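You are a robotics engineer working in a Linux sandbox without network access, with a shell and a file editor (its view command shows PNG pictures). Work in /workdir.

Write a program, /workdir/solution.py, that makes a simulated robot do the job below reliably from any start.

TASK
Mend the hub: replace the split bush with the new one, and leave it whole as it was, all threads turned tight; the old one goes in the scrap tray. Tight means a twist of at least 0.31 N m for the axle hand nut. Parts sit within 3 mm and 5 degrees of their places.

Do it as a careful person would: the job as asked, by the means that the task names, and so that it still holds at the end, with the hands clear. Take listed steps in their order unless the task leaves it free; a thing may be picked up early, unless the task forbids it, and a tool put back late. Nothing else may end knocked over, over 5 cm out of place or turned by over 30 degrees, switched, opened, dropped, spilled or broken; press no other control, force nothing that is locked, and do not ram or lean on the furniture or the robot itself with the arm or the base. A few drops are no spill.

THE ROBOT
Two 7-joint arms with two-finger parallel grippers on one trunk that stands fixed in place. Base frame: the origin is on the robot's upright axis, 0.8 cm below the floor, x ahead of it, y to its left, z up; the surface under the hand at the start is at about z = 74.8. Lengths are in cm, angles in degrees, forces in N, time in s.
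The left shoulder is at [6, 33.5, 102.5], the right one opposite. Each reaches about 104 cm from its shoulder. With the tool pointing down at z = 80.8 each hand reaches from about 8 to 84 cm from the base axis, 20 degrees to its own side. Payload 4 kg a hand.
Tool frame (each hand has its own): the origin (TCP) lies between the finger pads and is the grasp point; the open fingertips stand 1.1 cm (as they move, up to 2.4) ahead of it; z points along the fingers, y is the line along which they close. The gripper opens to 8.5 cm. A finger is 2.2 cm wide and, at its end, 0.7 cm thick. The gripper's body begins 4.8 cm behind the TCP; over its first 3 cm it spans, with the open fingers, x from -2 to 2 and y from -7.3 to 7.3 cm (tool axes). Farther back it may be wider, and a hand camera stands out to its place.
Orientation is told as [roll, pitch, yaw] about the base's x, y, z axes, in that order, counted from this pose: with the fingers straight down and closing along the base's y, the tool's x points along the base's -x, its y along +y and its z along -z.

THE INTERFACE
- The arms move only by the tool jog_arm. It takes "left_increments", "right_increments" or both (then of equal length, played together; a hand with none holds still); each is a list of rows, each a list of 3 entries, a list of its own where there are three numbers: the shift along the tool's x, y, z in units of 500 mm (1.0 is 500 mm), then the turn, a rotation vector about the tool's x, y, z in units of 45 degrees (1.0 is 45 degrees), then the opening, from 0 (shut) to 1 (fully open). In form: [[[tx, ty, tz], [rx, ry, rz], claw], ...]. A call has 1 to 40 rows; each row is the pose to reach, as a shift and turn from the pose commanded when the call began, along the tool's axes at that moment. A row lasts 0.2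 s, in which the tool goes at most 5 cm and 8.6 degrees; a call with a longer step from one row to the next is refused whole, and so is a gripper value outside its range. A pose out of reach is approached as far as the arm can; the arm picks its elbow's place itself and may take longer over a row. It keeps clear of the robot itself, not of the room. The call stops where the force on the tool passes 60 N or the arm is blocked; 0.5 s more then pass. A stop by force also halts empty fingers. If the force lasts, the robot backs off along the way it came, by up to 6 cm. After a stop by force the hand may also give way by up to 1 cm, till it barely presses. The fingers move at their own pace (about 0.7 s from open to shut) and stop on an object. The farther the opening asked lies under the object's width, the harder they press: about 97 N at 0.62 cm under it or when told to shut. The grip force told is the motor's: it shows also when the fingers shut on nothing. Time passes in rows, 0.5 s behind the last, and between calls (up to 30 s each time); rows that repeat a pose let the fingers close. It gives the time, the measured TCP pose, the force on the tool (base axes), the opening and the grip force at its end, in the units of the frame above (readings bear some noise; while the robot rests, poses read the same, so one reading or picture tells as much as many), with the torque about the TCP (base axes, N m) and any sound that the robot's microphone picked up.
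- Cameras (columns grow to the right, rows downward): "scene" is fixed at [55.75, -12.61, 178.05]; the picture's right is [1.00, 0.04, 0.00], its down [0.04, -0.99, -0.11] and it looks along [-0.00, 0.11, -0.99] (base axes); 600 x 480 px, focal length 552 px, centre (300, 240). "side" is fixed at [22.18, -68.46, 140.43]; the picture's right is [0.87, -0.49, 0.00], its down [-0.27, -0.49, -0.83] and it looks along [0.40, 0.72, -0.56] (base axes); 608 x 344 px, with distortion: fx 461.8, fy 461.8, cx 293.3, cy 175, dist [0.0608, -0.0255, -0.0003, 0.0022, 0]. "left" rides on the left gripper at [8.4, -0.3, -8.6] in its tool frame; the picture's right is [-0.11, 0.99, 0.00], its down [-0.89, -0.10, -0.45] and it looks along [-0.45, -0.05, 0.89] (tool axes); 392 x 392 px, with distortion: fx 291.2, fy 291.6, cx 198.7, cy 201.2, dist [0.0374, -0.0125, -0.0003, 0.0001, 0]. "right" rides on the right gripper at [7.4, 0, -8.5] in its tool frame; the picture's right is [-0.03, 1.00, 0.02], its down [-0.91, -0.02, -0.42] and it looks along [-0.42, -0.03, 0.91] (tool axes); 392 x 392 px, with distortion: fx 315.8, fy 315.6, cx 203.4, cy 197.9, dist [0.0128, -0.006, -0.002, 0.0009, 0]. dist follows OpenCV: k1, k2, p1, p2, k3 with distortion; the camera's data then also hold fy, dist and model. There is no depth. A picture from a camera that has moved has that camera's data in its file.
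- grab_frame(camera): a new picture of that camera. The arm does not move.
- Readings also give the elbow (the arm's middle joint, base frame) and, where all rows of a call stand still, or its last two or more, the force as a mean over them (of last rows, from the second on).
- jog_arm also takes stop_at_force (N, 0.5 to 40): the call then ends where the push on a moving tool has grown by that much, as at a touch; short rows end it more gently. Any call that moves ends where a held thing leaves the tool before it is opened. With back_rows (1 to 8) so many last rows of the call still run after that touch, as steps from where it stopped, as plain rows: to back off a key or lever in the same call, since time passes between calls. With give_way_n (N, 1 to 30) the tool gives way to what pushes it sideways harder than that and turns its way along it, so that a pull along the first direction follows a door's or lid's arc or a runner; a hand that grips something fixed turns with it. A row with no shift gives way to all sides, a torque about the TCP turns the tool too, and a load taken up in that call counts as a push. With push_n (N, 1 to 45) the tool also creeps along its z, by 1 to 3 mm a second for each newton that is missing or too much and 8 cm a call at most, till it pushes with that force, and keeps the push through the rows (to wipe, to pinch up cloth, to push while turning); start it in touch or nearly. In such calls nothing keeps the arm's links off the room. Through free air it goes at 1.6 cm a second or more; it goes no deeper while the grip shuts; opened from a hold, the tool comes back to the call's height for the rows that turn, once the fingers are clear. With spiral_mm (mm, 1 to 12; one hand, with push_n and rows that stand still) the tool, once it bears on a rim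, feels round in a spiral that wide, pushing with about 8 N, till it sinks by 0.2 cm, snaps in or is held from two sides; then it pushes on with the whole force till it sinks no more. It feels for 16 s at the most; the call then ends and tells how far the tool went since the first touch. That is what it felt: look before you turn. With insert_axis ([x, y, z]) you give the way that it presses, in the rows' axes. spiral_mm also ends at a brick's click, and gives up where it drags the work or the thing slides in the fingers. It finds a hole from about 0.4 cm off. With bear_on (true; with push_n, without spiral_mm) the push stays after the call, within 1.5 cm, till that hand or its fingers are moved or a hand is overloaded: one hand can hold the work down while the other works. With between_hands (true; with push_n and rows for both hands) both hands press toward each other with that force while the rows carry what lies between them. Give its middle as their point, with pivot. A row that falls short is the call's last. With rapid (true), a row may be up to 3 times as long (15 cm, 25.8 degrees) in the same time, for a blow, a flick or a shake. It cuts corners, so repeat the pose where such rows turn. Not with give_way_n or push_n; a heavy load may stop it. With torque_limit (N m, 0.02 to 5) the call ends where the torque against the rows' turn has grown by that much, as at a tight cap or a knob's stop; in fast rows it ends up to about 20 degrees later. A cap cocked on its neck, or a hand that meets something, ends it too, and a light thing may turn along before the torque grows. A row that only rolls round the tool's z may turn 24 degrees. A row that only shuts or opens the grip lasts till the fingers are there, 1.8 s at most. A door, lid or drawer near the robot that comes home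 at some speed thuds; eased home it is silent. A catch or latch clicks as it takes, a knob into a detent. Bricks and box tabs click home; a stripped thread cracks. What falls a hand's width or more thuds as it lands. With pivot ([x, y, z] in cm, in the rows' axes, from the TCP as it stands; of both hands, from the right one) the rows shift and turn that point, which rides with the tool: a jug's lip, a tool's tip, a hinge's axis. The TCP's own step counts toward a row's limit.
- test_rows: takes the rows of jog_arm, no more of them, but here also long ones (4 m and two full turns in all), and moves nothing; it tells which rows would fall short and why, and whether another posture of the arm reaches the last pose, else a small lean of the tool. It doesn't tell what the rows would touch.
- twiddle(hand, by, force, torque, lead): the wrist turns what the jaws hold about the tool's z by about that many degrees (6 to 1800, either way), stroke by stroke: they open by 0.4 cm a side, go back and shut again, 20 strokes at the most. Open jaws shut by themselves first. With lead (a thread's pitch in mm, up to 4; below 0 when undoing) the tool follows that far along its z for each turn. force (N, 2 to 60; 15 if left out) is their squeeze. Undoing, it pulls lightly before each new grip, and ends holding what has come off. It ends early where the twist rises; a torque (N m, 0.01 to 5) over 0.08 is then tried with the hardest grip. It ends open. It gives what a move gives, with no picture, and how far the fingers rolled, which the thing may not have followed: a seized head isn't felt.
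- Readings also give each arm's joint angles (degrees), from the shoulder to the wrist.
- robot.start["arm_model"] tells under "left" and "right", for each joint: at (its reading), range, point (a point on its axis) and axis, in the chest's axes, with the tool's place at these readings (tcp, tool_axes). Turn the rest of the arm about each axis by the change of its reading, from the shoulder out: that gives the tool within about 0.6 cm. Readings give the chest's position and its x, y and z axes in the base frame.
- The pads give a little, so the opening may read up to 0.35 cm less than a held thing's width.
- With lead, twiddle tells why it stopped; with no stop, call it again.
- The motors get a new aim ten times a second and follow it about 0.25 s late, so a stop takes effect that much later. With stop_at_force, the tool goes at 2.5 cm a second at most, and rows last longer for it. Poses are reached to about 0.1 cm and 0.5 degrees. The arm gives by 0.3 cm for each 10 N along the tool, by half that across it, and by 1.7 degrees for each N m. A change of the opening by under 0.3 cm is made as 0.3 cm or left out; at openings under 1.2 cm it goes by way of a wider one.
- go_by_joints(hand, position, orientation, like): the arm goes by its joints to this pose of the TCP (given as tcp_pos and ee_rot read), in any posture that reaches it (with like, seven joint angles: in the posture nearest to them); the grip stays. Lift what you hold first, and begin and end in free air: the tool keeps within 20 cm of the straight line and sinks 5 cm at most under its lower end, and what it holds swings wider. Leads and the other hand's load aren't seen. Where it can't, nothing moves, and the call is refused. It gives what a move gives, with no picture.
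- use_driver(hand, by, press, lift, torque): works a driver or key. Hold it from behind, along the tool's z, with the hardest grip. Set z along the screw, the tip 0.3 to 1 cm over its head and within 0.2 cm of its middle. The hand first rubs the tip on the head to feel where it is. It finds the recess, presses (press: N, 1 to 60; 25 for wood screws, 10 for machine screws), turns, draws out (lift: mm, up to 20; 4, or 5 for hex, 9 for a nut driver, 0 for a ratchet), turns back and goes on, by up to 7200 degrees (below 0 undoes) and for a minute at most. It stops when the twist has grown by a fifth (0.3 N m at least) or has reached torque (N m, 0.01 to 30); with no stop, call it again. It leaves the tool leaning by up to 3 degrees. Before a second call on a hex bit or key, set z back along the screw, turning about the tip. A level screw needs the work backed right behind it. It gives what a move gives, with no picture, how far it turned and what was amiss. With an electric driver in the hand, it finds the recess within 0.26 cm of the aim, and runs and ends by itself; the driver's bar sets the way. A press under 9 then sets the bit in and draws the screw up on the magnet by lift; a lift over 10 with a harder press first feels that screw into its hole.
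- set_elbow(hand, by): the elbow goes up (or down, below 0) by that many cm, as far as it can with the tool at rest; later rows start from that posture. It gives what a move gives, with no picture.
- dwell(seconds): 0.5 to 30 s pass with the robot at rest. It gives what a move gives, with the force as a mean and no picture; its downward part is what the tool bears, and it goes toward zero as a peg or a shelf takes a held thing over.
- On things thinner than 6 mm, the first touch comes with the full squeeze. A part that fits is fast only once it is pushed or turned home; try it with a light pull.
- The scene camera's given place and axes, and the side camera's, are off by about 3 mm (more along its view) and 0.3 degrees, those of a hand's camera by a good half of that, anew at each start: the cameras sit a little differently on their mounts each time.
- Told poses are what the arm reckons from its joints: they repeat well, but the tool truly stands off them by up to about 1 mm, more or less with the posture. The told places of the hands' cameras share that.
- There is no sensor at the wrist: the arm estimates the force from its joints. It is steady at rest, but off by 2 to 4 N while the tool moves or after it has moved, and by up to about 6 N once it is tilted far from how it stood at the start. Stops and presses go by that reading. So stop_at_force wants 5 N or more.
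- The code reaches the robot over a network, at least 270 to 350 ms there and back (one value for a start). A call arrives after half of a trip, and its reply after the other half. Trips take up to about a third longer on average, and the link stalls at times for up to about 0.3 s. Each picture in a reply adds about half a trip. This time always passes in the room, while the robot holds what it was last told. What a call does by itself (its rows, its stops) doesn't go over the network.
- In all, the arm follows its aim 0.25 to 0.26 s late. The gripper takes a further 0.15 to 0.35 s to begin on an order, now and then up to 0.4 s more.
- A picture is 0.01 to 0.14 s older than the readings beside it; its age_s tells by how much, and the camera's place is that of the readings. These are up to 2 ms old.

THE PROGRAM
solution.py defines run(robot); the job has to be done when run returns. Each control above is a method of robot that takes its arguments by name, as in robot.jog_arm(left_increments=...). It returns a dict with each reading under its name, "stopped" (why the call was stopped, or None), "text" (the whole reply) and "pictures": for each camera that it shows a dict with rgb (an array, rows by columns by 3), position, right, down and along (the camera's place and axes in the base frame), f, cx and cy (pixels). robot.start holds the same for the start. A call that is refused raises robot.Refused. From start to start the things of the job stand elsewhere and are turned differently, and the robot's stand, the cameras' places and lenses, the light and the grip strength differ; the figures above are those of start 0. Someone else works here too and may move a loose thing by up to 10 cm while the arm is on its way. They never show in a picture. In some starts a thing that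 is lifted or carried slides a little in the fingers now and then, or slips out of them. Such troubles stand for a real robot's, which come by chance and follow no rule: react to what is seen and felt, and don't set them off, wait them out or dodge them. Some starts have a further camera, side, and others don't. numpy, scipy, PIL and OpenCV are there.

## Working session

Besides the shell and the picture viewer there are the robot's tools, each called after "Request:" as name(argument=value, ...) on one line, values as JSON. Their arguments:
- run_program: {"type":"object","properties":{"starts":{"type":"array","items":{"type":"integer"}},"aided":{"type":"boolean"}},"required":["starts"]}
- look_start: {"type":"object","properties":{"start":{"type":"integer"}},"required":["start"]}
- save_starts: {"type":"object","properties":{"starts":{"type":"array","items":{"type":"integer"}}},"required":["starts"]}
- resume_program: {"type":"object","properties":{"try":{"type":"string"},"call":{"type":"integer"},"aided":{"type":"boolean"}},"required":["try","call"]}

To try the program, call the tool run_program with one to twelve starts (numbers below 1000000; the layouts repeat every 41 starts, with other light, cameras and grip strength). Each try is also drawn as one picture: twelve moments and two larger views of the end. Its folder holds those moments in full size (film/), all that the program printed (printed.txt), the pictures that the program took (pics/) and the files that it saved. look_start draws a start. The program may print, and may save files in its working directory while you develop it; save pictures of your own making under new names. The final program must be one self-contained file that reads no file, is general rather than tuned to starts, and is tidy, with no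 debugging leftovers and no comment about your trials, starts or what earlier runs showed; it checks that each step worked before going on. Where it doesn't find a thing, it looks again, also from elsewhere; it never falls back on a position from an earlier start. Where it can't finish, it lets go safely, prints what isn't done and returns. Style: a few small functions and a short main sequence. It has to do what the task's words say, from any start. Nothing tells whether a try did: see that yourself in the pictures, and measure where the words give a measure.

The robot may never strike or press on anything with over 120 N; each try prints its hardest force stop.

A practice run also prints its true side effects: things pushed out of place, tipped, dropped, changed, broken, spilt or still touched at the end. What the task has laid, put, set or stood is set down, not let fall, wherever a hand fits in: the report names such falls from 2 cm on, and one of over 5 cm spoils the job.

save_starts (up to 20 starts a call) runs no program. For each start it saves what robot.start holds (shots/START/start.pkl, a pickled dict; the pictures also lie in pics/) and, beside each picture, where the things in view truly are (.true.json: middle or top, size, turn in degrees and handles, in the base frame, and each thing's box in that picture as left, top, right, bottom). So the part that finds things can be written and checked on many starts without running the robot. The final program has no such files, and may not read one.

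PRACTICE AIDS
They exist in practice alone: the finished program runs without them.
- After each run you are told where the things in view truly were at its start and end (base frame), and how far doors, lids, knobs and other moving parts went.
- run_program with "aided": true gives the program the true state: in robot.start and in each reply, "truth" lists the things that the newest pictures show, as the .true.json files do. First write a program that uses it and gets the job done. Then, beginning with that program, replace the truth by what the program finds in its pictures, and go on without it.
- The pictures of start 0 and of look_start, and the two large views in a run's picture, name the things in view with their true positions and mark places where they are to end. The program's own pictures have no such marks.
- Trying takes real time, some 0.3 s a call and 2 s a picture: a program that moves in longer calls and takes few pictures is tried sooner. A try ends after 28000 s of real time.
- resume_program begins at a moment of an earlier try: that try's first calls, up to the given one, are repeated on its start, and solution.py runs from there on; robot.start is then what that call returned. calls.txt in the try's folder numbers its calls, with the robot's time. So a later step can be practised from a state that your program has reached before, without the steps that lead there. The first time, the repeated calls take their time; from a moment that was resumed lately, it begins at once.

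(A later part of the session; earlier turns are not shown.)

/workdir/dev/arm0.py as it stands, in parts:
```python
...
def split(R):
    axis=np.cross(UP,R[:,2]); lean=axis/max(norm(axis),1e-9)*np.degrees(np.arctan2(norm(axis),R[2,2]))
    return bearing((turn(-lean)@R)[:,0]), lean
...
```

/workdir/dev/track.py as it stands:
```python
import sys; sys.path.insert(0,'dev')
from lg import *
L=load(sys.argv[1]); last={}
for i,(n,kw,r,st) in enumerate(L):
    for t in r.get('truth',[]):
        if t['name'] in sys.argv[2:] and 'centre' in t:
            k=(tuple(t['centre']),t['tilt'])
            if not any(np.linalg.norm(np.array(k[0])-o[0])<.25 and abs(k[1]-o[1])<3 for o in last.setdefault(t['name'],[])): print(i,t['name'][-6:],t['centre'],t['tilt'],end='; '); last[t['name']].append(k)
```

Request:
run_program(starts=[0,2,3,5,6,7,8,9,10,11,12,13], aided=true)

```text
start 0: the program ran to its end; ended at 833 s after 274 calls; force stops 0; side effects: none; picture: runs/012_start0/film.png
truly, at the start (base frame, cm): bush middle [48.7, 7.1, 76.1], turned -82.0 degrees; pinned sprocket middle [55.4, -8.0, 80.9], turned -93.0 degrees; axle spacer middle [55.5, -7.9, 83.9], turned -93.0 degrees; axle hand nut middle [55.5, -7.9, 85.7], turned -24.0 degrees; cush scrap top [61.6, 7.8, 75.2], turned 85.0 degrees; scrap tray middle [61.6, 7.8, 76.3], turned 85.0 degrees; rear hub leaflet middle [84.4, -16.3, 88.5], turned -95.0 degrees
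truly, at the end (base frame, cm): bush middle [54.4, -4.0, 78.9], turned -85.0 degrees; pinned sprocket middle [55.5, -8.1, 80.9], turned -93.0 degrees; axle spacer middle [55.5, -8.0, 83.9], turned -122.0 degrees; axle hand nut middle [55.5, -8.0, 85.5], turned -67.0 degrees; split bush middle [61.8, 8.1, 76.5], turned -6.0 degrees; cush scrap top [61.7, 7.9, 75.2], turned 85.0 degrees
The hub is mended.
cpu 13 calls 275 presses []

start 2: the program crashed; ended at 489 s after 128 calls; force stops 0; side effects: cush worn is still touched; picture: runs/012_start2/film.png
truly, at the start (base frame, cm): bush middle [56.0, -2.0, 75.8], turned -102.0 degrees; pinned sprocket middle [70.3, -12.2, 80.3], turned -102.0 degrees; axle spacer middle [70.3, -12.1, 83.2], turned -102.0 degrees; axle hand nut middle [70.3, -12.1, 84.6], turned -102.0 degrees; cush scrap top [79.5, 4.0, 75.0], turned 104.0 degrees
truly, at the end (base frame, cm): bush middle [66.6, -11.3, 78.5], turned -102.0 degrees; bush middle [68.4, -15.4, 78.5], turned -102.0 degrees; bush middle [72.9, -15.0, 78.5], turned -102.0 degrees; bush middle [73.9, -10.5, 78.5], turned -102.0 degrees; bush middle [56.0, -2.0, 75.8], turned -102.0 degrees; pinned sprocket middle [47.8, -27.0, 76.8], turned -81.0 degrees; axle spacer middle [62.2, -26.4, 75.3], turned -101.0 degrees; axle hand nut middle [54.1, -13.4, 75.4], turned 41.0 degrees; split bush middle [69.8, -8.3, 78.6], turned -101.0 degrees; cush scrap top [79.5, 4.0, 75.0], turned 104.0 degrees; scrap tray middle [79.5, 4.0, 76.0], turned 104.0 degrees; rear hub leaflet middle [97.9, -8.7, 86.9], turned -106.0 degrees
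  @ 126 Trying again: the arm did not get where it was sent: stopped in row 6 (right hand): the arm was blocked; the commanded pose is now the measured one.
  @ 127 Stopped: the arm did not get where it was sent: stopped in row 13 (right hand): the arm was blocked; the commanded pose is now the measured one. Not done: scrap the split bush, fit the new bush, fit the sprocket, fit the spacer, fit the hand nut, tighten the hand nut.
  @ 128 cpu 5 calls 129 presses []
Traceback (most recent call last):
  File "solution.py", line 870, in run
    try: _inner_run(w)
         ~~~~~~~~~~^^^
  File "solution.py", line 832, in run
    job.recover()
    ~~~~~~~~~~~^^
  File "solution.py", line 699, in recover
    self.arm.rise(self.table + AXLE_TOP * self.scale + 7.5, 1.0)
    ~~~~~~~~~~~~~^^^^^^^^^^^^^^^^^^^^^^^^^^^^^^^^^^^^^^^^^^^^^^^
  File "solution.py", line 403, in rise
    self.go(Pose(at_height(self.pose.pos, height), self.pose.rot), step)
    ~~~~~~~^^^^^^^^^^^^^^^^^^^^^^^^^^^^^^^^^^^^^^^^^^^^^^^^^^^^^^^^^^^^^
  File "solution.py", line 395, in go
    raise Retry(f"the arm did not get where it was sent: {stopped}")
<run_path>.Retry: the arm did not get where it was sent: stopped in row 13 (right hand): the arm was blocked; the commanded pose is now the measured one

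start 3: the program crashed; ended at 509 s after 167 calls; force stops 0; side effects: none; picture: runs/012_start3/film.png
truly, at the start (base frame, cm): bush middle [52.2, -18.4, 74.8], turned 11.0 degrees; pinned sprocket middle [63.0, -11.5, 79.5], turned -93.0 degrees; axle spacer middle [63.0, -11.4, 82.4], turned -93.0 degrees; axle hand nut middle [63.0, -11.4, 83.9], turned -93.0 degrees; cush scrap top [58.4, 9.5, 73.9], turned 31.0 degrees; scrap tray middle [58.4, 9.5, 75.0], turned 31.0 degrees
truly, at the end (base frame, cm): bush middle [59.0, -11.2, 77.5], turned -93.0 degrees; bush middle [61.6, -15.1, 77.5], turned -93.0 degrees; bush middle [52.2, -18.4, 74.8], turned 11.0 degrees; bush middle [66.3, -9.2, 77.5], turned -93.0 degrees; bush middle [61.9, -7.6, 77.5], turned -93.0 degrees; pinned sprocket middle [44.2, -33.4, 75.8], turned -90.0 degrees; axle spacer middle [57.0, -27.9, 74.2], turned -106.0 degrees; axle hand nut middle [46.2, -10.8, 74.4], turned 104.0 degrees; split bush middle [58.5, 9.5, 75.2], turned -171.0 degrees; cush scrap top [58.4, 9.5, 73.9], turned 31.0 degrees; rear hub leaflet middle [93.9, -16.7, 87.8], turned -104.0 degrees
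  @ 148 Trying again: the arm did not get where it was sent: stopped in row 2 (right hand): the arm was blocked (hand on something outside); the commanded pose is now the measured one.
  @ 163 Trying again: the arm did not get where it was sent: stopped in row 2 (right hand): the arm was blocked; the commanded pose is now the measured one.
  @ 165 Stopped: the arm did not get where it was sent: stopped in row 2 (right hand): the arm was blocked (hand on something outside); the commanded pose is now the measured one. Not done: fit the new bush, fit the sprocket, fit the spacer, fit the hand nut, tighten the hand nut.
  @ 167 cpu 7 calls 168 presses []
Traceback (most recent call last):
  File "solution.py", line 870, in run
    try: _inner_run(w)
         ~~~~~~~~~~^^^
  File "solution.py", line 832, in run
    job.recover()
    ~~~~~~~~~~~^^
  File "solution.py", line 705, in recover
    self.arm.rise(self.table + LOOKOUT_HEIGHT)
    ~~~~~~~~~~~~~^^^^^^^^^^^^^^^^^^^^^^^^^^^^^
  File "solution.py", line 403, in rise
    self.go(Pose(at_height(self.pose.pos, height), self.pose.rot), step)
    ~~~~~~~^^^^^^^^^^^^^^^^^^^^^^^^^^^^^^^^^^^^^^^^^^^^^^^^^^^^^^^^^^^^^
  File "solution.py", line 395, in go
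    raise Retry(f"the arm did not get where it was sent: {stopped}")
<run_path>.Retry: the arm did not get where it was sent: stopped in row 2 (right hand): the arm was blocked (hand on something outside); the commanded pose is now the measured one

start 5: the program crashed; ended at 421 s after 91 calls; force stops 0; side effects: cush carrier is still touched; picture: runs/012_start5/film.png
truly, at the start (base frame, cm): bush middle [70.3, -13.2, 74.6], turned 132.0 degrees; pinned sprocket middle [67.9, -2.6, 79.5], turned -76.0 degrees; axle spacer middle [67.9, -2.5, 82.5], turned -76.0 degrees; axle hand nut middle [67.9, -2.5, 84.1], turned -76.0 degrees; cush scrap top [72.4, 12.4, 73.6], turned 80.0 degrees
truly, at the end (base frame, cm): bush middle [70.3, -13.2, 74.6], turned 132.0 degrees; pinned sprocket middle [67.9, -2.6, 79.5], turned -76.0 degrees; axle spacer middle [50.9, -1.8, 74.0], turned -68.0 degrees; axle hand nut middle [53.2, -11.9, 74.1], turned 50.0 degrees; cush scrap top [72.4, 12.4, 73.6], turned 80.0 degrees; scrap tray middle [72.4, 12.4, 74.7], turned 80.0 degrees; rear hub leaflet middle [98.7, -3.5, 85.7], turned -67.0 degrees
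  @ 89 Trying again: the arm did not get where it was sent: stopped in row 6 (right hand): the arm was blocked; the commanded pose is now the measured one.
  @ 90 Stopped: the arm did not get where it was sent: stopped in row 12 (right hand): the arm was blocked; the commanded pose is now the measured one. Not done: take off the sprocket, scrap the split bush, fit the new bush, fit the sprocket, fit the spacer, fit the hand nut, tighten the hand nut.
  @ 91 cpu 3 calls 92 presses []
Traceback (most recent call last):
  File "solution.py", line 870, in run
    try: _inner_run(w)
         ~~~~~~~~~~^^^
  File "solution.py", line 832, in run
    job.recover()
    ~~~~~~~~~~~^^
  File "solution.py", line 699, in recover
    self.arm.rise(self.table + AXLE_TOP * self.scale + 7.5, 1.0)
    ~~~~~~~~~~~~~^^^^^^^^^^^^^^^^^^^^^^^^^^^^^^^^^^^^^^^^^^^^^^^
  File "solution.py", line 403, in rise
    self.go(Pose(at_height(self.pose.pos, height), self.pose.rot), step)
    ~~~~~~~^^^^^^^^^^^^^^^^^^^^^^^^^^^^^^^^^^^^^^^^^^^^^^^^^^^^^^^^^^^^^
  File "solution.py", line 395, in go
    raise Retry(f"the arm did not get where it was sent: {stopped}")
<run_path>.Retry: the arm did not get where it was sent: stopped in row 12 (right hand): the arm was blocked; the commanded pose is now the measured one

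start 6: the program crashed; ended at 781 s after 278 calls; force stops 0; side effects: cush nut is still touched; picture: runs/012_start6/film.png
truly, at the start (base frame, cm): bush middle [40.2, -5.9, 74.3], turned -87.0 degrees; pinned sprocket middle [56.3, -16.8, 79.0], turned -87.0 degrees; axle spacer middle [56.3, -16.7, 82.0], turned -87.0 degrees; axle hand nut middle [56.3, -16.7, 83.6], turned 141.0 degrees; cush scrap top [57.8, -0.5, 73.4], turned 96.0 degrees; scrap tray middle [57.8, -0.5, 74.5], turned 96.0 degrees
truly, at the end (base frame, cm): bush middle [54.9, -12.9, 77.1], turned -110.0 degrees; pinned sprocket middle [56.4, -16.8, 79.0], turned -87.0 degrees; axle spacer middle [56.3, -16.7, 82.0], turned -89.0 degrees; axle hand nut middle [56.3, -16.7, 84.7], turned -90.0 degrees; split bush middle [58.0, -0.3, 74.7], turned -10.0 degrees; cush scrap top [57.8, -0.5, 73.4], turned 96.0 degrees; scrap tray middle [57.8, -0.5, 74.5], turned 96.0 degrees; rear hub leaflet middle [89.5, -16.1, 86.2], turned -76.0 degrees
  @ 41 Trying again: the hand nut is not seen where it should be.
  @ 244 Trying again: the hand nut has been moved.
  @ 276 Trying again: the hand nut does not go home.
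  @ 277 Stopped: the arm did not get where it was sent: stopped in row 8 (right hand): the arm was blocked; the commanded pose is now the measured one. Not done: fit the hand nut, tighten the hand nut.
  @ 278 cpu 13 calls 279 presses [232, 268, 271, 274]
Traceback (most recent call last):
  File "solution.py", line 870, in run
    try: _inner_run(w)
         ~~~~~~~~~~^^^
  File "solution.py", line 832, in run
    job.recover()
    ~~~~~~~~~~~^^
  File "solution.py", line 699, in recover
    self.arm.rise(self.table + AXLE_TOP * self.scale + 7.5, 1.0)
    ~~~~~~~~~~~~~^^^^^^^^^^^^^^^^^^^^^^^^^^^^^^^^^^^^^^^^^^^^^^^
  File "solution.py", line 403, in rise
    self.go(Pose(at_height(self.pose.pos, height), self.pose.rot), step)
    ~~~~~~~^^^^^^^^^^^^^^^^^^^^^^^^^^^^^^^^^^^^^^^^^^^^^^^^^^^^^^^^^^^^^
  File "solution.py", line 395, in go
    raise Retry(f"the arm did not get where it was sent: {stopped}")
<run_path>.Retry: the arm did not get where it was sent: stopped in row 8 (right hand): the arm was blocked; the commanded pose is now the measured one

start 7: the program crashed; ended at 832 s after 302 calls; force stops 0; side effects: cush nut is still touched; picture: runs/012_start7/film.png
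truly, at the start (base frame, cm): bush middle [40.2, -10.9, 76.3], turned -41.0 degrees; pinned sprocket middle [59.6, -11.6, 81.5], turned -97.0 degrees; axle spacer middle [59.6, -11.5, 84.7], turned -97.0 degrees; axle hand nut middle [59.6, -11.5, 86.5], turned -125.0 degrees; cush scrap top [62.7, 17.0, 75.3], turned -91.0 degrees
truly, at the end (base frame, cm): bush middle [57.8, -15.5, 79.3], turned -65.0 degrees; pinned sprocket middle [59.6, -11.6, 81.5], turned -98.0 degrees; axle spacer middle [59.7, -11.5, 84.7], turned -97.0 degrees; axle hand nut middle [59.6, -11.5, 87.6], turned -105.0 degrees; split bush middle [62.8, 17.0, 76.7], turned -97.0 degrees; cush scrap top [62.8, 17.1, 75.3], turned -91.0 degrees; rear hub leaflet middle [87.9, -25.0, 88.8], turned -110.0 degrees; scrap tray middle [62.8, 17.1, 76.3], turned -91.0 degrees
  @ 259 Trying again: the hand nut does not go home.
  @ 300 Trying again: the hand nut does not go home.
  @ 301 Stopped: the arm did not get where it was sent: stopped in row 8 (right hand): the arm was blocked; the commanded pose is now the measured one. Not done: fit the hand nut, tighten the hand nut.
  @ 302 cpu 14 calls 303 presses [167, 251, 254, 257, 292, 295, 298]
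Traceback (most recent call last):
  File "solution.py", line 870, in run
    try: _inner_run(w)
         ~~~~~~~~~~^^^
  File "solution.py", line 832, in run
    job.recover()
    ~~~~~~~~~~~^^
  File "solution.py", line 699, in recover
    self.arm.rise(self.table + AXLE_TOP * self.scale + 7.5, 1.0)
    ~~~~~~~~~~~~~^^^^^^^^^^^^^^^^^^^^^^^^^^^^^^^^^^^^^^^^^^^^^^^
  File "solution.py", line 403, in rise
    self.go(Pose(at_height(self.pose.pos, height), self.pose.rot), step)
    ~~~~~~~^^^^^^^^^^^^^^^^^^^^^^^^^^^^^^^^^^^^^^^^^^^^^^^^^^^^^^^^^^^^^
  File "solution.py", line 395, in go
    raise Retry(f"the arm did not get where it was sent: {stopped}")
<run_path>.Retry: the arm did not get where it was sent: stopped in row 8 (right hand): the arm was blocked; the commanded pose is now the measured one

start 8: the program crashed; ended at 433 s after 121 calls; force stops 0; side effects: cush worn is still touched; picture: runs/012_start8/film.png
truly, at the start (base frame, cm): bush middle [62.2, -3.0, 75.0], turned 6.0 degrees; pinned sprocket middle [63.4, -20.9, 79.5], turned -92.0 degrees; axle spacer middle [63.4, -20.8, 82.3], turned -92.0 degrees; axle hand nut middle [63.4, -20.8, 83.8], turned 19.0 degrees; cush scrap top [62.4, 10.5, 74.2], turned -86.0 degrees; scrap tray middle [62.4, 10.5, 75.2], turned -86.0 degrees
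truly, at the end (base frame, cm): bush middle [59.5, -20.7, 77.6], turned -92.0 degrees; bush middle [62.1, -24.5, 77.6], turned -92.0 degrees; bush middle [66.4, -23.2, 77.6], turned -92.0 degrees; bush middle [62.2, -3.0, 75.0], turned 6.0 degrees; bush middle [62.3, -17.2, 77.6], turned -92.0 degrees; pinned sprocket middle [46.9, -6.7, 76.0], turned -56.0 degrees; axle spacer middle [49.2, -31.7, 74.5], turned -102.0 degrees; axle hand nut middle [47.2, -21.6, 74.6], turned -156.0 degrees; split bush middle [66.5, -18.7, 77.8], turned -92.0 degrees; cush scrap top [62.4, 10.5, 74.2], turned -86.0 degrees; rear hub leaflet middle [93.1, -12.3, 87.8], turned -82.0 degrees; scrap tray middle [62.4, 10.5, 75.2], turned -86.0 degrees
  @ 119 Trying again: the arm did not get where it was sent: stopped in row 7 (right hand): the arm was blocked; the commanded pose is now the measured one.
  @ 120 Stopped: the arm did not get where it was sent: stopped in row 12 (right hand): the arm was blocked; the commanded pose is now the measured one. Not done: scrap the split bush, fit the new bush, fit the sprocket, fit the spacer, fit the hand nut, tighten the hand nut.
  @ 121 cpu 5 calls 122 presses []
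Traceback (most recent call last):
  File "solution.py", line 870, in run
    try: _inner_run(w)
         ~~~~~~~~~~^^^
  File "solution.py", line 832, in run
    job.recover()
    ~~~~~~~~~~~^^
  File "solution.py", line 699, in recover
    self.arm.rise(self.table + AXLE_TOP * self.scale + 7.5, 1.0)
    ~~~~~~~~~~~~~^^^^^^^^^^^^^^^^^^^^^^^^^^^^^^^^^^^^^^^^^^^^^^^
  File "solution.py", line 403, in rise
    self.go(Pose(at_height(self.pose.pos, height), self.pose.rot), step)
    ~~~~~~~^^^^^^^^^^^^^^^^^^^^^^^^^^^^^^^^^^^^^^^^^^^^^^^^^^^^^^^^^^^^^
  File "solution.py", line 395, in go
    raise Retry(f"the arm did not get where it was sent: {stopped}")
<run_path>.Retry: the arm did not get where it was sent: stopped in row 12 (right hand): the arm was blocked; the commanded pose is now the measured one

start 9: the program ran to its end; ended at 581 s after 194 calls; force stops 0; side effects: none; picture: runs/012_start9/film.png
truly, at the start (base frame, cm): bush middle [51.5, 4.2, 75.1], turned -152.0 degrees; pinned sprocket middle [67.1, 1.8, 80.0], turned -85.0 degrees; axle spacer middle [67.1, 1.9, 83.1], turned -85.0 degrees; axle hand nut middle [67.1, 1.9, 84.7], turned -85.0 degrees; cush scrap top [69.6, 19.3, 74.2], turned -172.0 degrees; scrap tray middle [69.6, 19.3, 75.2], turned -172.0 degrees
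truly, at the end (base frame, cm): bush middle [62.9, 1.5, 78.0], turned -85.0 degrees; bush middle [66.1, -2.2, 78.0], turned -85.0 degrees; bush middle [70.7, -0.3, 78.0], turned -85.0 degrees; bush middle [70.2, 4.6, 78.0], turned -85.0 degrees; bush middle [65.5, 5.8, 78.0], turned -155.0 degrees; pinned sprocket middle [54.6, 14.0, 76.9], turned -71.0 degrees; axle spacer middle [51.5, -5.4, 74.5], turned -98.0 degrees; axle hand nut middle [56.1, 17.0, 74.6], turned 44.0 degrees; split bush middle [69.8, 19.3, 75.5], turned -54.0 degrees; cush scrap top [69.6, 19.3, 74.2], turned -172.0 degrees
  @ 172 Trying again: the sprocket has been moved.
  @ 188 Trying again: it slipped out of the fingers.
  @ 191 Stopped: the sprocket is not seen where it should be. Not done: fit the sprocket, fit the spacer, fit the hand nut, tighten the hand nut.
cpu 8 calls 195 presses []

start 10: the program crashed; ended at 773 s after 261 calls; force stops 0; side effects: cush nut is still touched; picture: runs/012_start10/film.png
truly, at the start (base frame, cm): bush middle [55.8, 22.6, 74.5], turned 31.0 degrees; pinned sprocket middle [68.6, 21.5, 79.6], turned -77.0 degrees; axle spacer middle [68.6, 21.6, 82.9], turned -77.0 degrees; axle hand nut middle [68.6, 21.6, 84.6], turned -77.0 degrees; cush scrap top [57.5, 38.1, 73.4], turned -71.0 degrees; scrap tray middle [57.5, 38.1, 74.4], turned -71.0 degrees
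truly, at the end (base frame, cm): bush middle [68.2, 17.2, 77.5], turned 74.0 degrees; pinned sprocket middle [68.7, 21.5, 79.6], turned -77.0 degrees; axle spacer middle [68.6, 21.6, 82.9], turned -86.0 degrees; axle hand nut middle [68.6, 21.6, 85.8], turned -89.0 degrees; cush scrap top [57.5, 38.1, 73.4], turned -71.0 degrees; scrap tray middle [57.5, 38.1, 74.4], turned -71.0 degrees; rear hub leaflet middle [102.3, 23.7, 85.4], turned -68.0 degrees
  @ 259 Trying again: the hand nut is not seen where it should be.
  @ 260 Stopped: the arm did not get where it was sent: stopped in row 11 (left hand): the arm was blocked; the commanded pose is now the measured one. Not done: fit the hand nut, tighten the hand nut.
  @ 261 cpu 12 calls 262 presses [251, 254, 257]
Traceback (most recent call last):
  File "solution.py", line 870, in run
    try: _inner_run(w)
         ~~~~~~~~~~^^^
  File "solution.py", line 832, in run
    job.recover()
    ~~~~~~~~~~~^^
  File "solution.py", line 699, in recover
    self.arm.rise(self.table + AXLE_TOP * self.scale + 7.5, 1.0)
    ~~~~~~~~~~~~~^^^^^^^^^^^^^^^^^^^^^^^^^^^^^^^^^^^^^^^^^^^^^^^
  File "solution.py", line 403, in rise
    self.go(Pose(at_height(self.pose.pos, height), self.pose.rot), step)
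    ~~~~~~~^^^^^^^^^^^^^^^^^^^^^^^^^^^^^^^^^^^^^^^^^^^^^^^^^^^^^^^^^^^^^
  File "solution.py", line 395, in go
    raise Retry(f"the arm did not get where it was sent: {stopped}")
<run_path>.Retry: the arm did not get where it was sent: stopped in row 10 (left hand): the arm was blocked; the commanded pose is now the measured one

start 11: the program ran to its end; ended at 836 s after 264 calls; force stops 0; side effects: none; picture: runs/012_start11/film.png
truly, at the start (base frame, cm): bush middle [51.3, -44.3, 76.0], turned 92.0 degrees; pinned sprocket middle [60.3, -32.8, 81.0], turned -103.0 degrees; axle spacer middle [60.3, -32.7, 84.1], turned -103.0 degrees; axle hand nut middle [60.3, -32.7, 86.0], turned 95.0 degrees; cush scrap top [66.4, -4.7, 75.0], turned -107.0 degrees
truly, at the end (base frame, cm): bush middle [64.2, -30.9, 78.9], turned -57.0 degrees; pinned sprocket middle [60.3, -32.8, 81.0], turned -103.0 degrees; axle spacer middle [60.3, -32.6, 84.1], turned -107.0 degrees; axle hand nut middle [60.3, -32.7, 85.7], turned -33.0 degrees; split bush middle [66.5, -4.6, 76.3], turned 56.0 degrees; cush scrap top [66.5, -4.7, 75.0], turned -107.0 degrees
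The hub is mended.
cpu 13 calls 265 presses []

start 12: the program ran to its end; ended at 54 s after 26 calls; force stops 0; side effects: none; picture: runs/012_start12/film.png
truly, at the start (base frame, cm): bush middle [66.9, -4.6, 75.1], turned -167.0 degrees; pinned sprocket middle [68.5, 10.3, 80.0], turned -78.0 degrees; axle spacer middle [68.5, 10.4, 83.0], turned -78.0 degrees; axle hand nut middle [68.5, 10.4, 84.7], turned 158.0 degrees; cush scrap top [60.9, 40.1, 74.2], turned -75.0 degrees; scrap tray middle [60.9, 40.1, 75.2], turned -75.0 degrees
truly, at the end (base frame, cm): bush middle [66.9, -4.6, 75.1], turned -167.0 degrees; pinned sprocket middle [68.5, 10.3, 80.0], turned -78.0 degrees; axle spacer middle [68.5, 10.4, 83.0], turned -78.0 degrees; axle hand nut middle [68.5, 10.4, 84.7], turned 158.0 degrees; cush scrap top [60.9, 40.1, 74.2], turned -75.0 degrees; scrap tray middle [60.9, 40.1, 75.2], turned -75.0 degrees
  @ 16 Trying again: the arm did not get where it was sent: .
  @ 19 Stopped: the arm did not get where it was sent: . Not done: measure the hub, take off the hand nut, take off the spacer, take off the sprocket, scrap the split bush, fit the new bush, fit the sprocket, fit the spacer, fit the hand nut, tighten the hand nut.
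cpu 0 calls 27 presses []

start 13: the program ran to its end; ended at 592 s after 204 calls; force stops 0; side effects: none; picture: runs/012_start13/film.png
truly, at the start (base frame, cm): bush middle [55.3, 10.4, 75.5], turned 134.0 degrees; pinned sprocket middle [67.8, -5.5, 80.3], turned -79.0 degrees; axle spacer middle [67.7, -5.5, 83.2], turned -79.0 degrees; axle hand nut middle [67.7, -5.5, 84.9], turned 159.0 degrees; cush scrap top [62.8, 25.0, 74.6], turned -72.0 degrees; scrap tray middle [62.8, 25.0, 75.7], turned -72.0 degrees
truly, at the end (base frame, cm): bush middle [55.3, 10.4, 75.5], turned 134.0 degrees; bush middle [67.3, -9.5, 78.3], turned -79.0 degrees; bush middle [71.4, -7.1, 78.3], turned -79.0 degrees; bush middle [70.5, -2.5, 78.3], turned -79.0 degrees; bush middle [65.7, -1.9, 78.3], turned -79.0 degrees; pinned sprocket middle [57.3, -26.0, 76.5], turned -82.0 degrees; axle spacer middle [51.9, -0.7, 74.9], turned -71.0 degrees; axle hand nut middle [51.8, -11.3, 75.1], turned -49.0 degrees; split bush middle [62.7, 24.8, 75.9], turned -62.0 degrees; cush scrap top [62.8, 25.0, 74.6], turned -72.0 degrees
  @ 157 Trying again: the arm did not get where it was sent: .
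  @ 202 Stopped: the new bush is nowhere to be seen. Not done: fit the new bush, fit the sprocket, fit the spacer, fit the hand nut, tighten the hand nut.
cpu 8 calls 205 presses []
```

```bash
cd /workdir && cat > dev/lg.py <<'E'
import pickle,sys,numpy as np,cv2,glob
from scipy.spatial.transform import Rotation as Rot
def load(d,pics=True):
    if not d.startswith('runs'): d='runs/'+d
    L=pickle.load(open(glob.glob(d+'/**/log.pkl',recursive=True)[0],'rb'))
    last={}
    for n,kw,r,st in L:
        if pics:
            for p in r['pictures'].values(): p['rgb']=cv2.imdecode(p['rgb'],1)
        for k,v in last.items():
            if k.startswith(('left_','right_')) or k=='t': r.setdefault(k,v)
        last=r
    return L
def hand(L):
    for n,kw,r,st in L:
        if kw.get('camera') in('left','right'): return kw['camera']
    return L[-1][2]['job']['side']
def f(v): return ','.join('%g'%x for x in v)
if __name__=='__main__':
    L=load(sys.argv[1],False); h=hand(L); print('==',sys.argv[1],h,'scale %.3f table %.2f'%(L[-1][2]['job']['scale'],L[-1][2]['job']['table']))
    for i in range(int(sys.argv[2]),min(len(L),int(sys.argv[3])+1)):
        n,kw,r,st=L[i]; N=r.get('notes',[]); F=[x for x in N if 'share' in x]
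        where='>'.join(x for x in st if x not in('call','jog','move','picture','persist','<genexpr>','first'))[-30:]
        if n=='grab_frame':
            b=max(F,key=lambda x:x['share']) if F else None
            print(i,where,'PIC',kw['camera'][:2],*([f(b['pos']),'ln',f(b['lean']),'sh',b['share']] if b else []),*[x['trouble'] for x in N if 'trouble' in x])
        else: print(i,int(r['t']),where,*[f'{k[:4]}={v:.3g}' for k,v in kw.items() if k in('by','push_n','spiral_mm')],f(r[h+'_tcp_pos']),'R',f(r[h+'_ee_rot']),'F',f(r[h+'_contact_force']),'w',r[h+'_gripper_width'],(r['stopped'] or '').split('): ')[-1][:45],r.get('fingers rolled',''),*([f(r[h+'_joint angles'])] if 'j' in sys.argv[4:] else []),*([l for l in r['text'].split('\n') if not l.startswith(('left','right','chest','t:','stopped'))] if 'push_n' in kw else []))
E
python3 dev/lg.py 012_start2 123 128; python3 dev/lg.py 012_start3 144 150 j;python3 dev/lg.py 012_start3 161 167 j; python3 dev/lg.py 012_start5 86 91; python3 dev/lg.py 012_start8 117 121; python3 dev/lg.py 012_start12 11 26 j;  python3 dev/lg.py 012_start13 152 160 j
```

```text
== 012_start2 right scale 0.943 table 74.56
123 477 _from_hub>close_on>set_opening 69.9,-8.26,81.01 R -0.1,0.1,120.7 F -0.5,1.7,0.9 w 2.41  
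124 h>take_from_hub>close_on>plumb PIC ri 69.87,-8.19,77.2 ln 0,0 sh 0.71
125 479 rap_bush>take_from_hub>lift>go 69.91,-8.26,81.02 R 0.1,0.1,120.7 F 9.6,5.8,-14.5 w 2.41  
126 482 rap_bush>take_from_hub>lift>go 69.79,-8.29,81.11 R 0.6,0,120.5 F 1.5,1.4,-1.2 w 2.41 the arm was blocked; the commanded pose is no 
127 485 recover>rise>go 69.85,-8.2,81.21 R 3.6,-0.1,120 F 0.3,0.2,-3.1 w 2.41 the arm was blocked; the commanded pose is no 
128 488 recover>rise>go 69.91,-8.19,81.25 R 5,-0.1,119.7 F 2.2,-0.6,-4.2 w 2.41 the arm was blocked; the commanded pose is no 
== 012_start3 right scale 0.960 table 73.62
144 472 pick_up>find>look_at>travel>go 85.15,-40.1,102.63 R -0.2,23.8,175 F -0.2,-1.6,-1.2 w 3.8   -5.6,60,-1.8,16.4,1.4,79.8,0.1
145 fit>pick_up>find>look_at PIC ri 96.36,-34.01,73.62 ln 0,0 sh 0.4
146 fit>pick_up>find>likely_places PIC si
147 474 up>find>look_at>travel>rise>go 85.37,-40.19,103.62 R 0.1,26,175.5 F -6,0.1,-11.9 w 3.8   -5.7,57.1,-1.9,21.7,1.5,75.2,0.5
148 476 up>find>look_at>travel>rise>go 85.82,-40.37,104.18 R 0.5,28.6,176.9 F -8.4,1.1,-12.2 w 3.8 the arm was blocked (hand on something outsid  -6.1,54.5,-2.2,27.5,1.4,69.4,1.9
149 477 recover>rise>go 84.89,-40.34,104.18 R 0.6,25.3,177.1 F -39.7,4.4,-18.6 w 3.8   -6,57.6,-2.3,19.6,1.6,77.7,2.1
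150 478 recover>rise>go 85.25,-40.34,104.17 R 0.4,26.6,176.9 F -39.4,4.9,-20.1 w 3.8   -6.1,56.3,-2.5,22.9,1.7,74.3,1.9
== 012_start3 right scale 0.960 table 73.62
161 fit>pick_up>find>likely_places PIC si
162 500 up>find>look_at>travel>rise>go 85.9,-40.24,103.16 R 0.1,26.4,175.9 F -11.5,-1.6,-12 w 3.8   -7,58.2,-9.6,20.9,8.6,74.7,-0.5
163 502 up>find>look_at>travel>rise>go 87.48,-40.25,103.08 R -0.1,26.9,176.1 F -1.3,-0.1,-2.3 w 3.8 the arm was blocked; the commanded pose is no  -6.1,65,-11.3,6.2,10.3,82,0.8
164 503 recover>rise>go 87.27,-40.18,103.01 R -0.5,27.1,176.1 F 5,-0.7,-8.5 w 3.8   -6.8,62.3,-11.6,12.5,10.1,78.2,0.3
165 505 recover>rise>go 87.89,-40.35,103.03 R 0,29.3,176.5 F 0.1,-0.1,-6.5 w 3.8 the arm was blocked (hand on something outsid  -7.3,59.9,-11.3,18.9,10,72.2,0
166 507 recover>rise>go 87.94,-40.32,103.11 R -0.2,28.8,176.4 F 0.7,1.5,-11 w 3.8   -7,61.3,-11.3,15.4,9.8,74.8,0.4
167 508 recover>rise>go 86.93,-40.35,102.96 R -0.1,26.2,176.9 F 1.8,0.3,-6.4 w 3.8 the arm was blocked (hand on something outsid  -6.5,64,-10.8,8.4,9.3,81.6,1.7
== 012_start5 right scale 1.026 table 73.31
86 409 _from_hub>close_on>set_opening 67.83,-2.5,82.38 R 0.1,0.1,-165.9 F 0.2,-0.4,2.4 w 4.47  
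87 e>take_from_hub>close_on>plumb PIC ri 67.75,-2.54,77.21 ln -0.4,0.4 sh 0.48
88 412 remove>take_from_hub>lift>go 67.81,-2.57,82.4 R 0.1,-0.1,-165.9 F 10.2,4.4,-13.4 w 4.47  
89 414 remove>take_from_hub>lift>go 67.82,-2.56,82.38 R 0.1,-0.6,-165.9 F 2.6,0.8,-2.2 w 4.47 the arm was blocked; the commanded pose is no 
90 418 recover>rise>go 67.93,-2.47,82.44 R 0.5,-4.4,-165.9 F 5.5,2.2,-4.8 w 4.47 the arm was blocked; the commanded pose is no 
91 421 recover>rise>go 67.93,-2.46,82.44 R 0.6,-4.6,-165.8 F 4.7,3,-6 w 4.47 the arm was blocked; the commanded pose is no 
== 012_start8 right scale 0.936 table 73.83
117 h>take_from_hub>close_on>plumb PIC ri 66.61,-18.64,76.45 ln 0,0 sh 0.89
118 423 rap_bush>take_from_hub>lift>go 66.62,-18.67,80.21 R 0,0.3,59.1 F 11.3,2.6,-20.8 w 2.42  
119 426 rap_bush>take_from_hub>lift>go 66.5,-18.68,80.28 R 0.5,0.6,59.1 F 2.2,0.5,-0.6 w 2.42 the arm was blocked; the commanded pose is no 
120 429 recover>rise>go 66.57,-18.64,80.37 R 1.9,3.1,59.4 F 0.9,1.3,-3 w 2.42 the arm was blocked; the commanded pose is no 
121 432 recover>rise>go 66.68,-18.61,80.41 R 3.5,5.8,60 F -0.1,1.5,-1.9 w 2.42 the arm was blocked; the commanded pose is no 
== 012_start12 left scale 1.000 table 73.87
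11 29 look_round>touch_table>go 51.39,12.36,76.88 R 0,0,155.8 F 0.7,0.4,-0.9 w 3.0   174.1,-55.4,132.3,96.6,50.6,52,-38.8
12 32 look_round>touch_table>feel 51.39,12.41,76.18 R 0,0,155.8 F 0.4,0,1 w 3.0 the force on the tool changed by as much as w  174.3,-56.1,132.7,96.7,51.3,51.4,-39.2
13 35 ure_hub>look_at>travel>rise>go 51.37,12.38,100.86 R 0,0,155.8 F 0.8,-0.1,-1.1 w 3.0   168.8,-38.7,117.8,78.7,34,82.3,-25.7
14 37 >measure_hub>look_at>travel>go 61.65,10.97,100.81 R 0.3,0.3,157.9 F 0.3,0.3,-0.5 w 3.0   175.4,-60.5,95,52.7,63.1,103.3,-28
15 38 >measure_hub>look_at>travel>go 61.85,11.05,100.79 R 0.3,0.3,158.4 F -1.1,-0.7,-0.4 w 3.0   175.5,-60.6,95.2,52.3,63.2,103.3,-28.1
16 39 >measure_hub>look_at>travel>go 62,11.06,100.78 R 0.3,0.3,158.4 F -0.7,0.2,-1.1 w 3.0   175.6,-60.6,95.3,51.9,63.3,103.4,-27.8
17 40 recover>rise>go 62.02,11.16,101.28 R 0.5,0.8,158.4 F 0.4,0.1,-2.2 w 3.0   175.2,-60.2,95,52,63.1,103.3,-27.8
18 41 recover>rise>go 62.02,11.22,101.54 R 0.5,0.8,158.9 F 0.7,-0.6,-1.2 w 3.0   175.4,-60.1,95.1,51.5,63,103.6,-27.9
19 42 recover>rise>go 61.89,11.31,102.55 R 0.9,0.8,158.5 F 0,0.2,-0.8 w 3.0   175.4,-59.4,94.7,50.4,62.6,104.5,-27
20 43 recover>rise>go 61.96,11.52,103.06 R 0.9,1.1,158.9 F 0.7,-0.2,-0.8 w 3.0   175.3,-58.4,96.1,50.1,61.2,104,-26.6
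21 44 recover>rise>go 61.82,11.63,103.84 R 0.9,1.2,158.9 F 0.2,1,-0.5 w 3.0   175.5,-56.9,98.4,49.3,58.9,103.8,-25.5
22 45 recover>rise>go 61.74,11.7,104.86 R 1.6,1.5,158.8 F 0.2,0.5,-1.5 w 3.0   175.4,-59.9,88.3,48.2,66.8,108.6,-27.3
23 46 go_aside>rise>go 61.85,11.74,105.3 R 1.6,1.6,159.3 F 0.1,1.2,-1.7 w 3.0   175.6,-58.6,90.9,47.4,64.6,107.8,-26.6
24 47 go_aside>rise>go 61.75,11.86,105.7 R 1.6,1.6,159.3 F -0.1,-0.1,-1.8 w 3.0   175.7,-58.3,90.9,46.9,64.5,108.3,-26.4
25 49 go_aside>rise>go 61.81,11.85,105.87 R 1.7,2.1,158.8 F -0.2,0.4,-0.9 w 3.0   175.3,-58.2,90.6,47.3,64.5,107.9,-26
26 53 go_aside>go 32.83,54.92,106.04 R -0.1,-0.2,-139.9 F 0.9,-1.4,-1.2 w 3.0   84.1,-49.2,66.2,99.3,44.9,101.5,-57.2
== 012_start13 right scale 0.987 table 74.26
152 501 pick_up>find>look_at>travel>go 91.17,18.4,92.4 R -0.4,59.7,-149 F 0.3,0.5,-1.1 w 3.87   31,79.6,1.2,14.2,-2.5,26.5,1.3
153 fit>pick_up>find>look_at PIC ri 121.29,25.06,74.26 ln 0,0 sh 0.57
154 503 up>find>look_at>travel>rise>go 91.18,18.46,93.52 R -0.5,59.6,-149.1 F 2.2,-0.4,-2.5 w 3.87   31,79.6,1.2,12.1,-2.5,28.7,1.3
155 505 pick_up>find>look_at>travel>go 93.61,18.77,93.64 R -0.2,66.4,-149.4 F 1.5,-2,-1 w 3.9   30.4,86.1,2.2,2.6,-3.5,24.9,1.3
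156 507 pick_up>find>look_at>travel>go 93.81,18.92,93.66 R -0.2,67.5,-149.3 F 0.9,-0.6,-2.7 w 3.87   30.4,86.5,2.1,2.7,-3.6,23.4,1.5
157 508 pick_up>find>look_at>travel>go 94.06,18.86,93.61 R -0.1,68.5,-149.3 F 0.6,-1.4,0.5 w 3.87   30.3,86.1,2,4.5,-3.7,20.9,1.8
158 511 recover>rise>go 94.07,18.91,106.07 R -0.8,76,-150 F 1.7,-2.5,-3.3 w 3.87   30.4,75.6,1,13.2,-3.7,15.3,2.6
159 519 find>likely_places>go_aside>go 33.12,-40.34,106.28 R -0.1,0.1,165.8 F 3.9,-1.5,-1.7 w 3.87   -7,-3.8,7.9,107.1,0.4,76.5,0.6
160 520 find>likely_places>go_aside>go 33.02,-40.27,105.96 R 0.3,-0.2,165.8 F 3.9,-0.9,-2.5 w 3.87   -6.8,-3.5,7.7,107.4,0.8,76.3,0.1
```

```bash
cd /workdir && python3 dev/lg.py 012_start6 36 43; python3 dev/lg.py 012_start6 262 277; python3 dev/lg.py 012_start10 246 260; python3 dev/lg.py 012_start9 180 194; python3 dev/track.py 012_start9 'pinned sprocket' 'axle hand nut'
```

```text
== 012_start6 right scale 0.989 table 73.01
36 140 remove_nut>turn_nut>twiddle by=-1.8e+03 56.35,-16.74,85.6 R -0.4,0.1,38.5 F 0,1,-0.5 w 6.12  -740.0
37 remove_nut>nut_on_axle>plumb PIC ri 56.35,-16.79,83.27 ln 0,0 sh 0.35
38 142 >turn_nut>open_for>set_opening 56.36,-16.74,85.61 R -0.4,0.1,38.5 F 0,1,-0.4 w 5.41  
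39 149 remove_nut>turn_nut>go 56.32,-16.81,85.69 R -0.1,-0.1,-161.6 F 0.3,0.9,0.5 w 5.41  
40 216 remove_nut>turn_nut>twiddle by=-1.8e+03 56.33,-16.78,86.04 R -0.8,0.2,38.3 F 0.2,1.1,0.8 w 6.07  -740.0
41 remove_nut>nut_on_axle>plumb PIC ri 56.35,-16.79,83.58 ln 0,0 sh 0.24 the hand nut is not seen where it should be
42 226 recover>rise>go 56.3,-16.77,100.67 R -0.1,0.8,121.5 F -0.1,1.5,0.1 w 6.07  
43 229 recover>rise>go 56.36,-16.8,105.02 R -0.8,0.3,38.2 F -0.3,0.2,-1 w 6.07  
== 012_start6 right scale 0.989 table 73.01
262 718 fit>insert>go 56.38,-16.84,87.79 R -0.2,-0.4,-162.1 F -0.6,1.5,1.1 w 4.05  
263 720 fit>insert>feel 56.29,-16.68,88.12 R 0.2,-0.7,-162.2 F -0.2,1.1,2.5 w 4.05  
264 fit>insert>held_pose>plumb PIC ri 56.31,-16.77,85.71 ln -0.3,0.2 sh 1.0
265 722 fit>insert>go 56.34,-16.78,88.04 R 0,0,-162.2 F -0.4,1.7,1.2 w 4.05  
266 725 fit>insert>feel 56.3,-16.84,86.35 R 0.1,-0.2,-162.2 F 0.1,0.4,2.3 w 4.05 the force on the tool changed by as much as w 
267 fit>insert>held_pose>plumb PIC ri 56.34,-16.91,83.92 ln -0,-0.2 sh 1.0
268 743 fit>insert>press push=12 spir=3 56.28,-16.85,86.33 R 0,0.7,-163.7 F -5.9,4.5,10.8 w 4.05   the right tool went since the first touch: [-0.02, -0.01, -0.02]
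269 744 fit>insert>press 56.28,-16.84,86.33 R 0.1,0.6,-163.8 F -3.3,2.4,9.4 w 4.05  
270 fit>insert>held_pose>plumb PIC ri 56.36,-16.91,83.94 ln 0.2,-1 sh 1.0
271 753 fit>insert>press push=30 spir=3 56.27,-16.85,86.33 R 0.1,1,-164.9 F 0.6,1,0.5 w 4.05 it sank and bears again, or is held from two   the right tool went since the first touch: [-0.01, 0.0, 0.0]
272 754 fit>insert>press 56.27,-16.85,86.33 R 0.1,1,-164.9 F 0.6,1.1,0.7 w 4.05  
273 fit>insert>held_pose>plumb PIC ri 56.38,-16.9,83.93 ln 0.3,-1.4 sh 0.95
274 772 fit>insert>press push=45 spir=3 56.3,-16.84,86.31 R -0.1,-0.3,-166.5 F 0.5,3.9,8.1 w 4.05   the right tool went since the first touch: [0.04, 0.01, -0.01]
275 773 fit>insert>press 56.3,-16.84,86.31 R -0.1,-0.3,-166.5 F -0.7,4.1,6.8 w 4.05  
276 fit>insert>held_pose>plumb PIC ri 56.35,-16.91,83.93 ln 0.1,-0.1 sh 1.0 the hand nut does not go home
277 777 recover>rise>go 56.34,-16.83,86.33 R -0.2,-2.3,-166.5 F 1.8,0.9,-2.4 w 4.0 the arm was blocked; the commanded pose is no 
== 012_start10 left scale 1.078 table 73.10
246 716 fit>insert>feel 68.57,21.53,89.15 R 0.2,0.1,169.3 F -0.4,0.7,-3.1 w 4.42  
247 fit>insert>held_pose>plumb PIC le 68.59,21.52,86.72 ln -0,-0 sh 0.82
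248 718 fit>insert>go 68.55,21.57,89.1 R 0.2,0.1,169.3 F -0.4,0.6,-3.2 w 4.42  
249 721 fit>insert>feel 68.59,21.55,87.4 R 0.2,0.2,169.3 F -1.2,0.9,-1.9 w 4.42 the force on the tool changed by as much as w 
250 fit>insert>held_pose>plumb PIC le 68.62,21.56,84.97 ln -0,-0.1 sh 0.83
251 739 fit>insert>press push=12 spir=3 68.58,21.54,87.36 R -0.2,0.4,169.3 F -2.1,-8.9,5.2 w 4.35   the left tool went since the first touch: [-0.01, 0.0, -0.04]
252 740 fit>insert>press 68.58,21.54,87.36 R -0.2,0.4,168.4 F -0.9,-8.5,4.1 w 4.35  
253 fit>insert>held_pose>plumb PIC le 68.61,21.57,84.97 ln 0.3,-0.4 sh 0.87
254 748 fit>insert>press push=30 spir=3 68.58,21.56,87.32 R -0.4,0.3,167.5 F -2.3,-0.6,-0.9 w 4.35 it sank and bears again, or is held from two   the left tool went since the first touch: [0.01, -0.01, -0.03]
255 750 fit>insert>press 68.58,21.56,87.32 R -0.4,0.3,167.5 F -2.3,-0.7,-0.6 w 4.35  
256 fit>insert>held_pose>plumb PIC le 68.6,21.59,84.96 ln 0.5,-0.3 sh 0.88
257 763 fit>insert>press push=45 spir=3 68.54,21.58,84.24 R -0.1,0,166.3 F -2,-1.1,0.7 w 4.54 it sank and bears again, or is held from two   the left tool went since the first touch: [-0.06, 0.03, -3.1]
258 764 fit>insert>press 68.54,21.58,84.24 R -0.1,0,166.3 F -2.2,-1.4,0.4 w 4.54  
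259 fit>insert>held_pose>plumb PIC le 68.55,21.6,81.66 ln 0.3,0 sh 0.29 the hand nut is not seen where it should be
260 769 recover>rise>go 67.51,21.81,85.16 R 0.2,-7,166.3 F 3.5,-1.9,-5.9 w 4.32 the arm was blocked; the commanded pose is no 
== 012_start9 left scale 1.023 table 73.76
180 555 fit>pick_up>go 47.26,29.27,81.89 R -0.2,-0.1,168.8 F -1.7,0,1.9 w 3.93  
181 556 >close_on>open_for>set_opening 47.25,29.28,81.9 R -0.2,-0.1,168.8 F -1.7,-0.2,1.7 w 6.53  
182 559 fit>pick_up>close_on>feel 47.16,29.26,78.87 R -0.2,-0.2,168.8 F 0.7,-0.4,0.1 w 6.53  
183 561 t>pick_up>close_on>set_opening 47.18,29.23,78.82 R 0.1,-0.1,169 F 1.4,-2.1,0.3 w 4.47  
184 fit>pick_up>close_on>plumb PIC le 47.14,29.24,73.76 ln -0.1,0.1 sh 0.75
185 564 fit>pick_up>lift>go 47.16,29.25,80.87 R 0.1,0,169.1 F 1.4,-2.2,-3 w 4.47  
186 567 fit>pick_up>lift>rise>go 47.18,29.29,93.53 R 0.1,-0.1,169.1 F -0.6,-0.8,-2.5 w 4.47  
187 t>pick_up>lift>held_pose>plumb PIC le 47.14,29.3,88.01 ln -0.1,-0.3 sh 0.46
188 570 fit>carry>go 60.07,11.6,93.82 R -0.2,-0.5,178.4 F 1.8,-0.3,-1 w 2.91 the held thing left the tool; the commanded p 
189 recover>park>free_spot>room PIC sc
190 573 recover>park>carry>go 54.47,33.73,94.04 R 0,-0.4,179.1 F 0.3,-0.5,-1.6 w 0.0  
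191 ver>park>carry>held_pose>plumb PIC le 54.4,33.75,88.53 ln -1.3,0.1 sh 0.12 the sprocket is not seen where it should be
192 576 recover>set_opening 54.48,33.69,94.02 R -0.1,-0.4,179.1 F 0.2,-0.4,-1.6 w 1.27  
193 578 recover>rise>go 54.49,33.7,105.85 R -0.1,-0.4,179.1 F 1.3,-0.4,-1.2 w 1.27  
194 580 go_aside>go 32.98,46.76,105.92 R 0.4,0,-154.1 F -0.4,-2.4,-0.2 w 1.27  
0 rocket [67.1, 1.8, 80.0] 0; 0 nd nut [67.1, 1.9, 84.7] 0; 36 nd nut [67.1, 1.9, 85.0] 0; 40 nd nut [67.1, 1.9, 85.4] 0; 49 nd nut [67.1, 1.9, 86.3] 0; 51 nd nut [67.1, 1.9, 88.2] 0; 52 nd nut [67.1, 2.0, 90.3] 0; 53 nd nut [67.1, 1.9, 91.8] 0; 56 nd nut [55.9, 17.3, 89.4] 0; 58 nd nut [56.0, 17.2, 79.5] 0; 59 nd nut [56.0, 17.2, 74.6] 0; 88 rocket [67.0, 1.8, 82.1] 0; 89 rocket [67.0, 1.8, 90.9] 0; 92 rocket [43.1, 25.7, 90.8] 0; 94 rocket [42.9, 25.6, 81.0] 0; 95 rocket [43.0, 25.6, 76.1] 0; 171 rocket [47.2, 29.1, 76.1] 0; 185 rocket [47.2, 29.1, 78.2] 0; 186 rocket [47.2, 29.2, 90.3] 0; 188 rocket [54.6, 14.0, 76.9] 13; 
```

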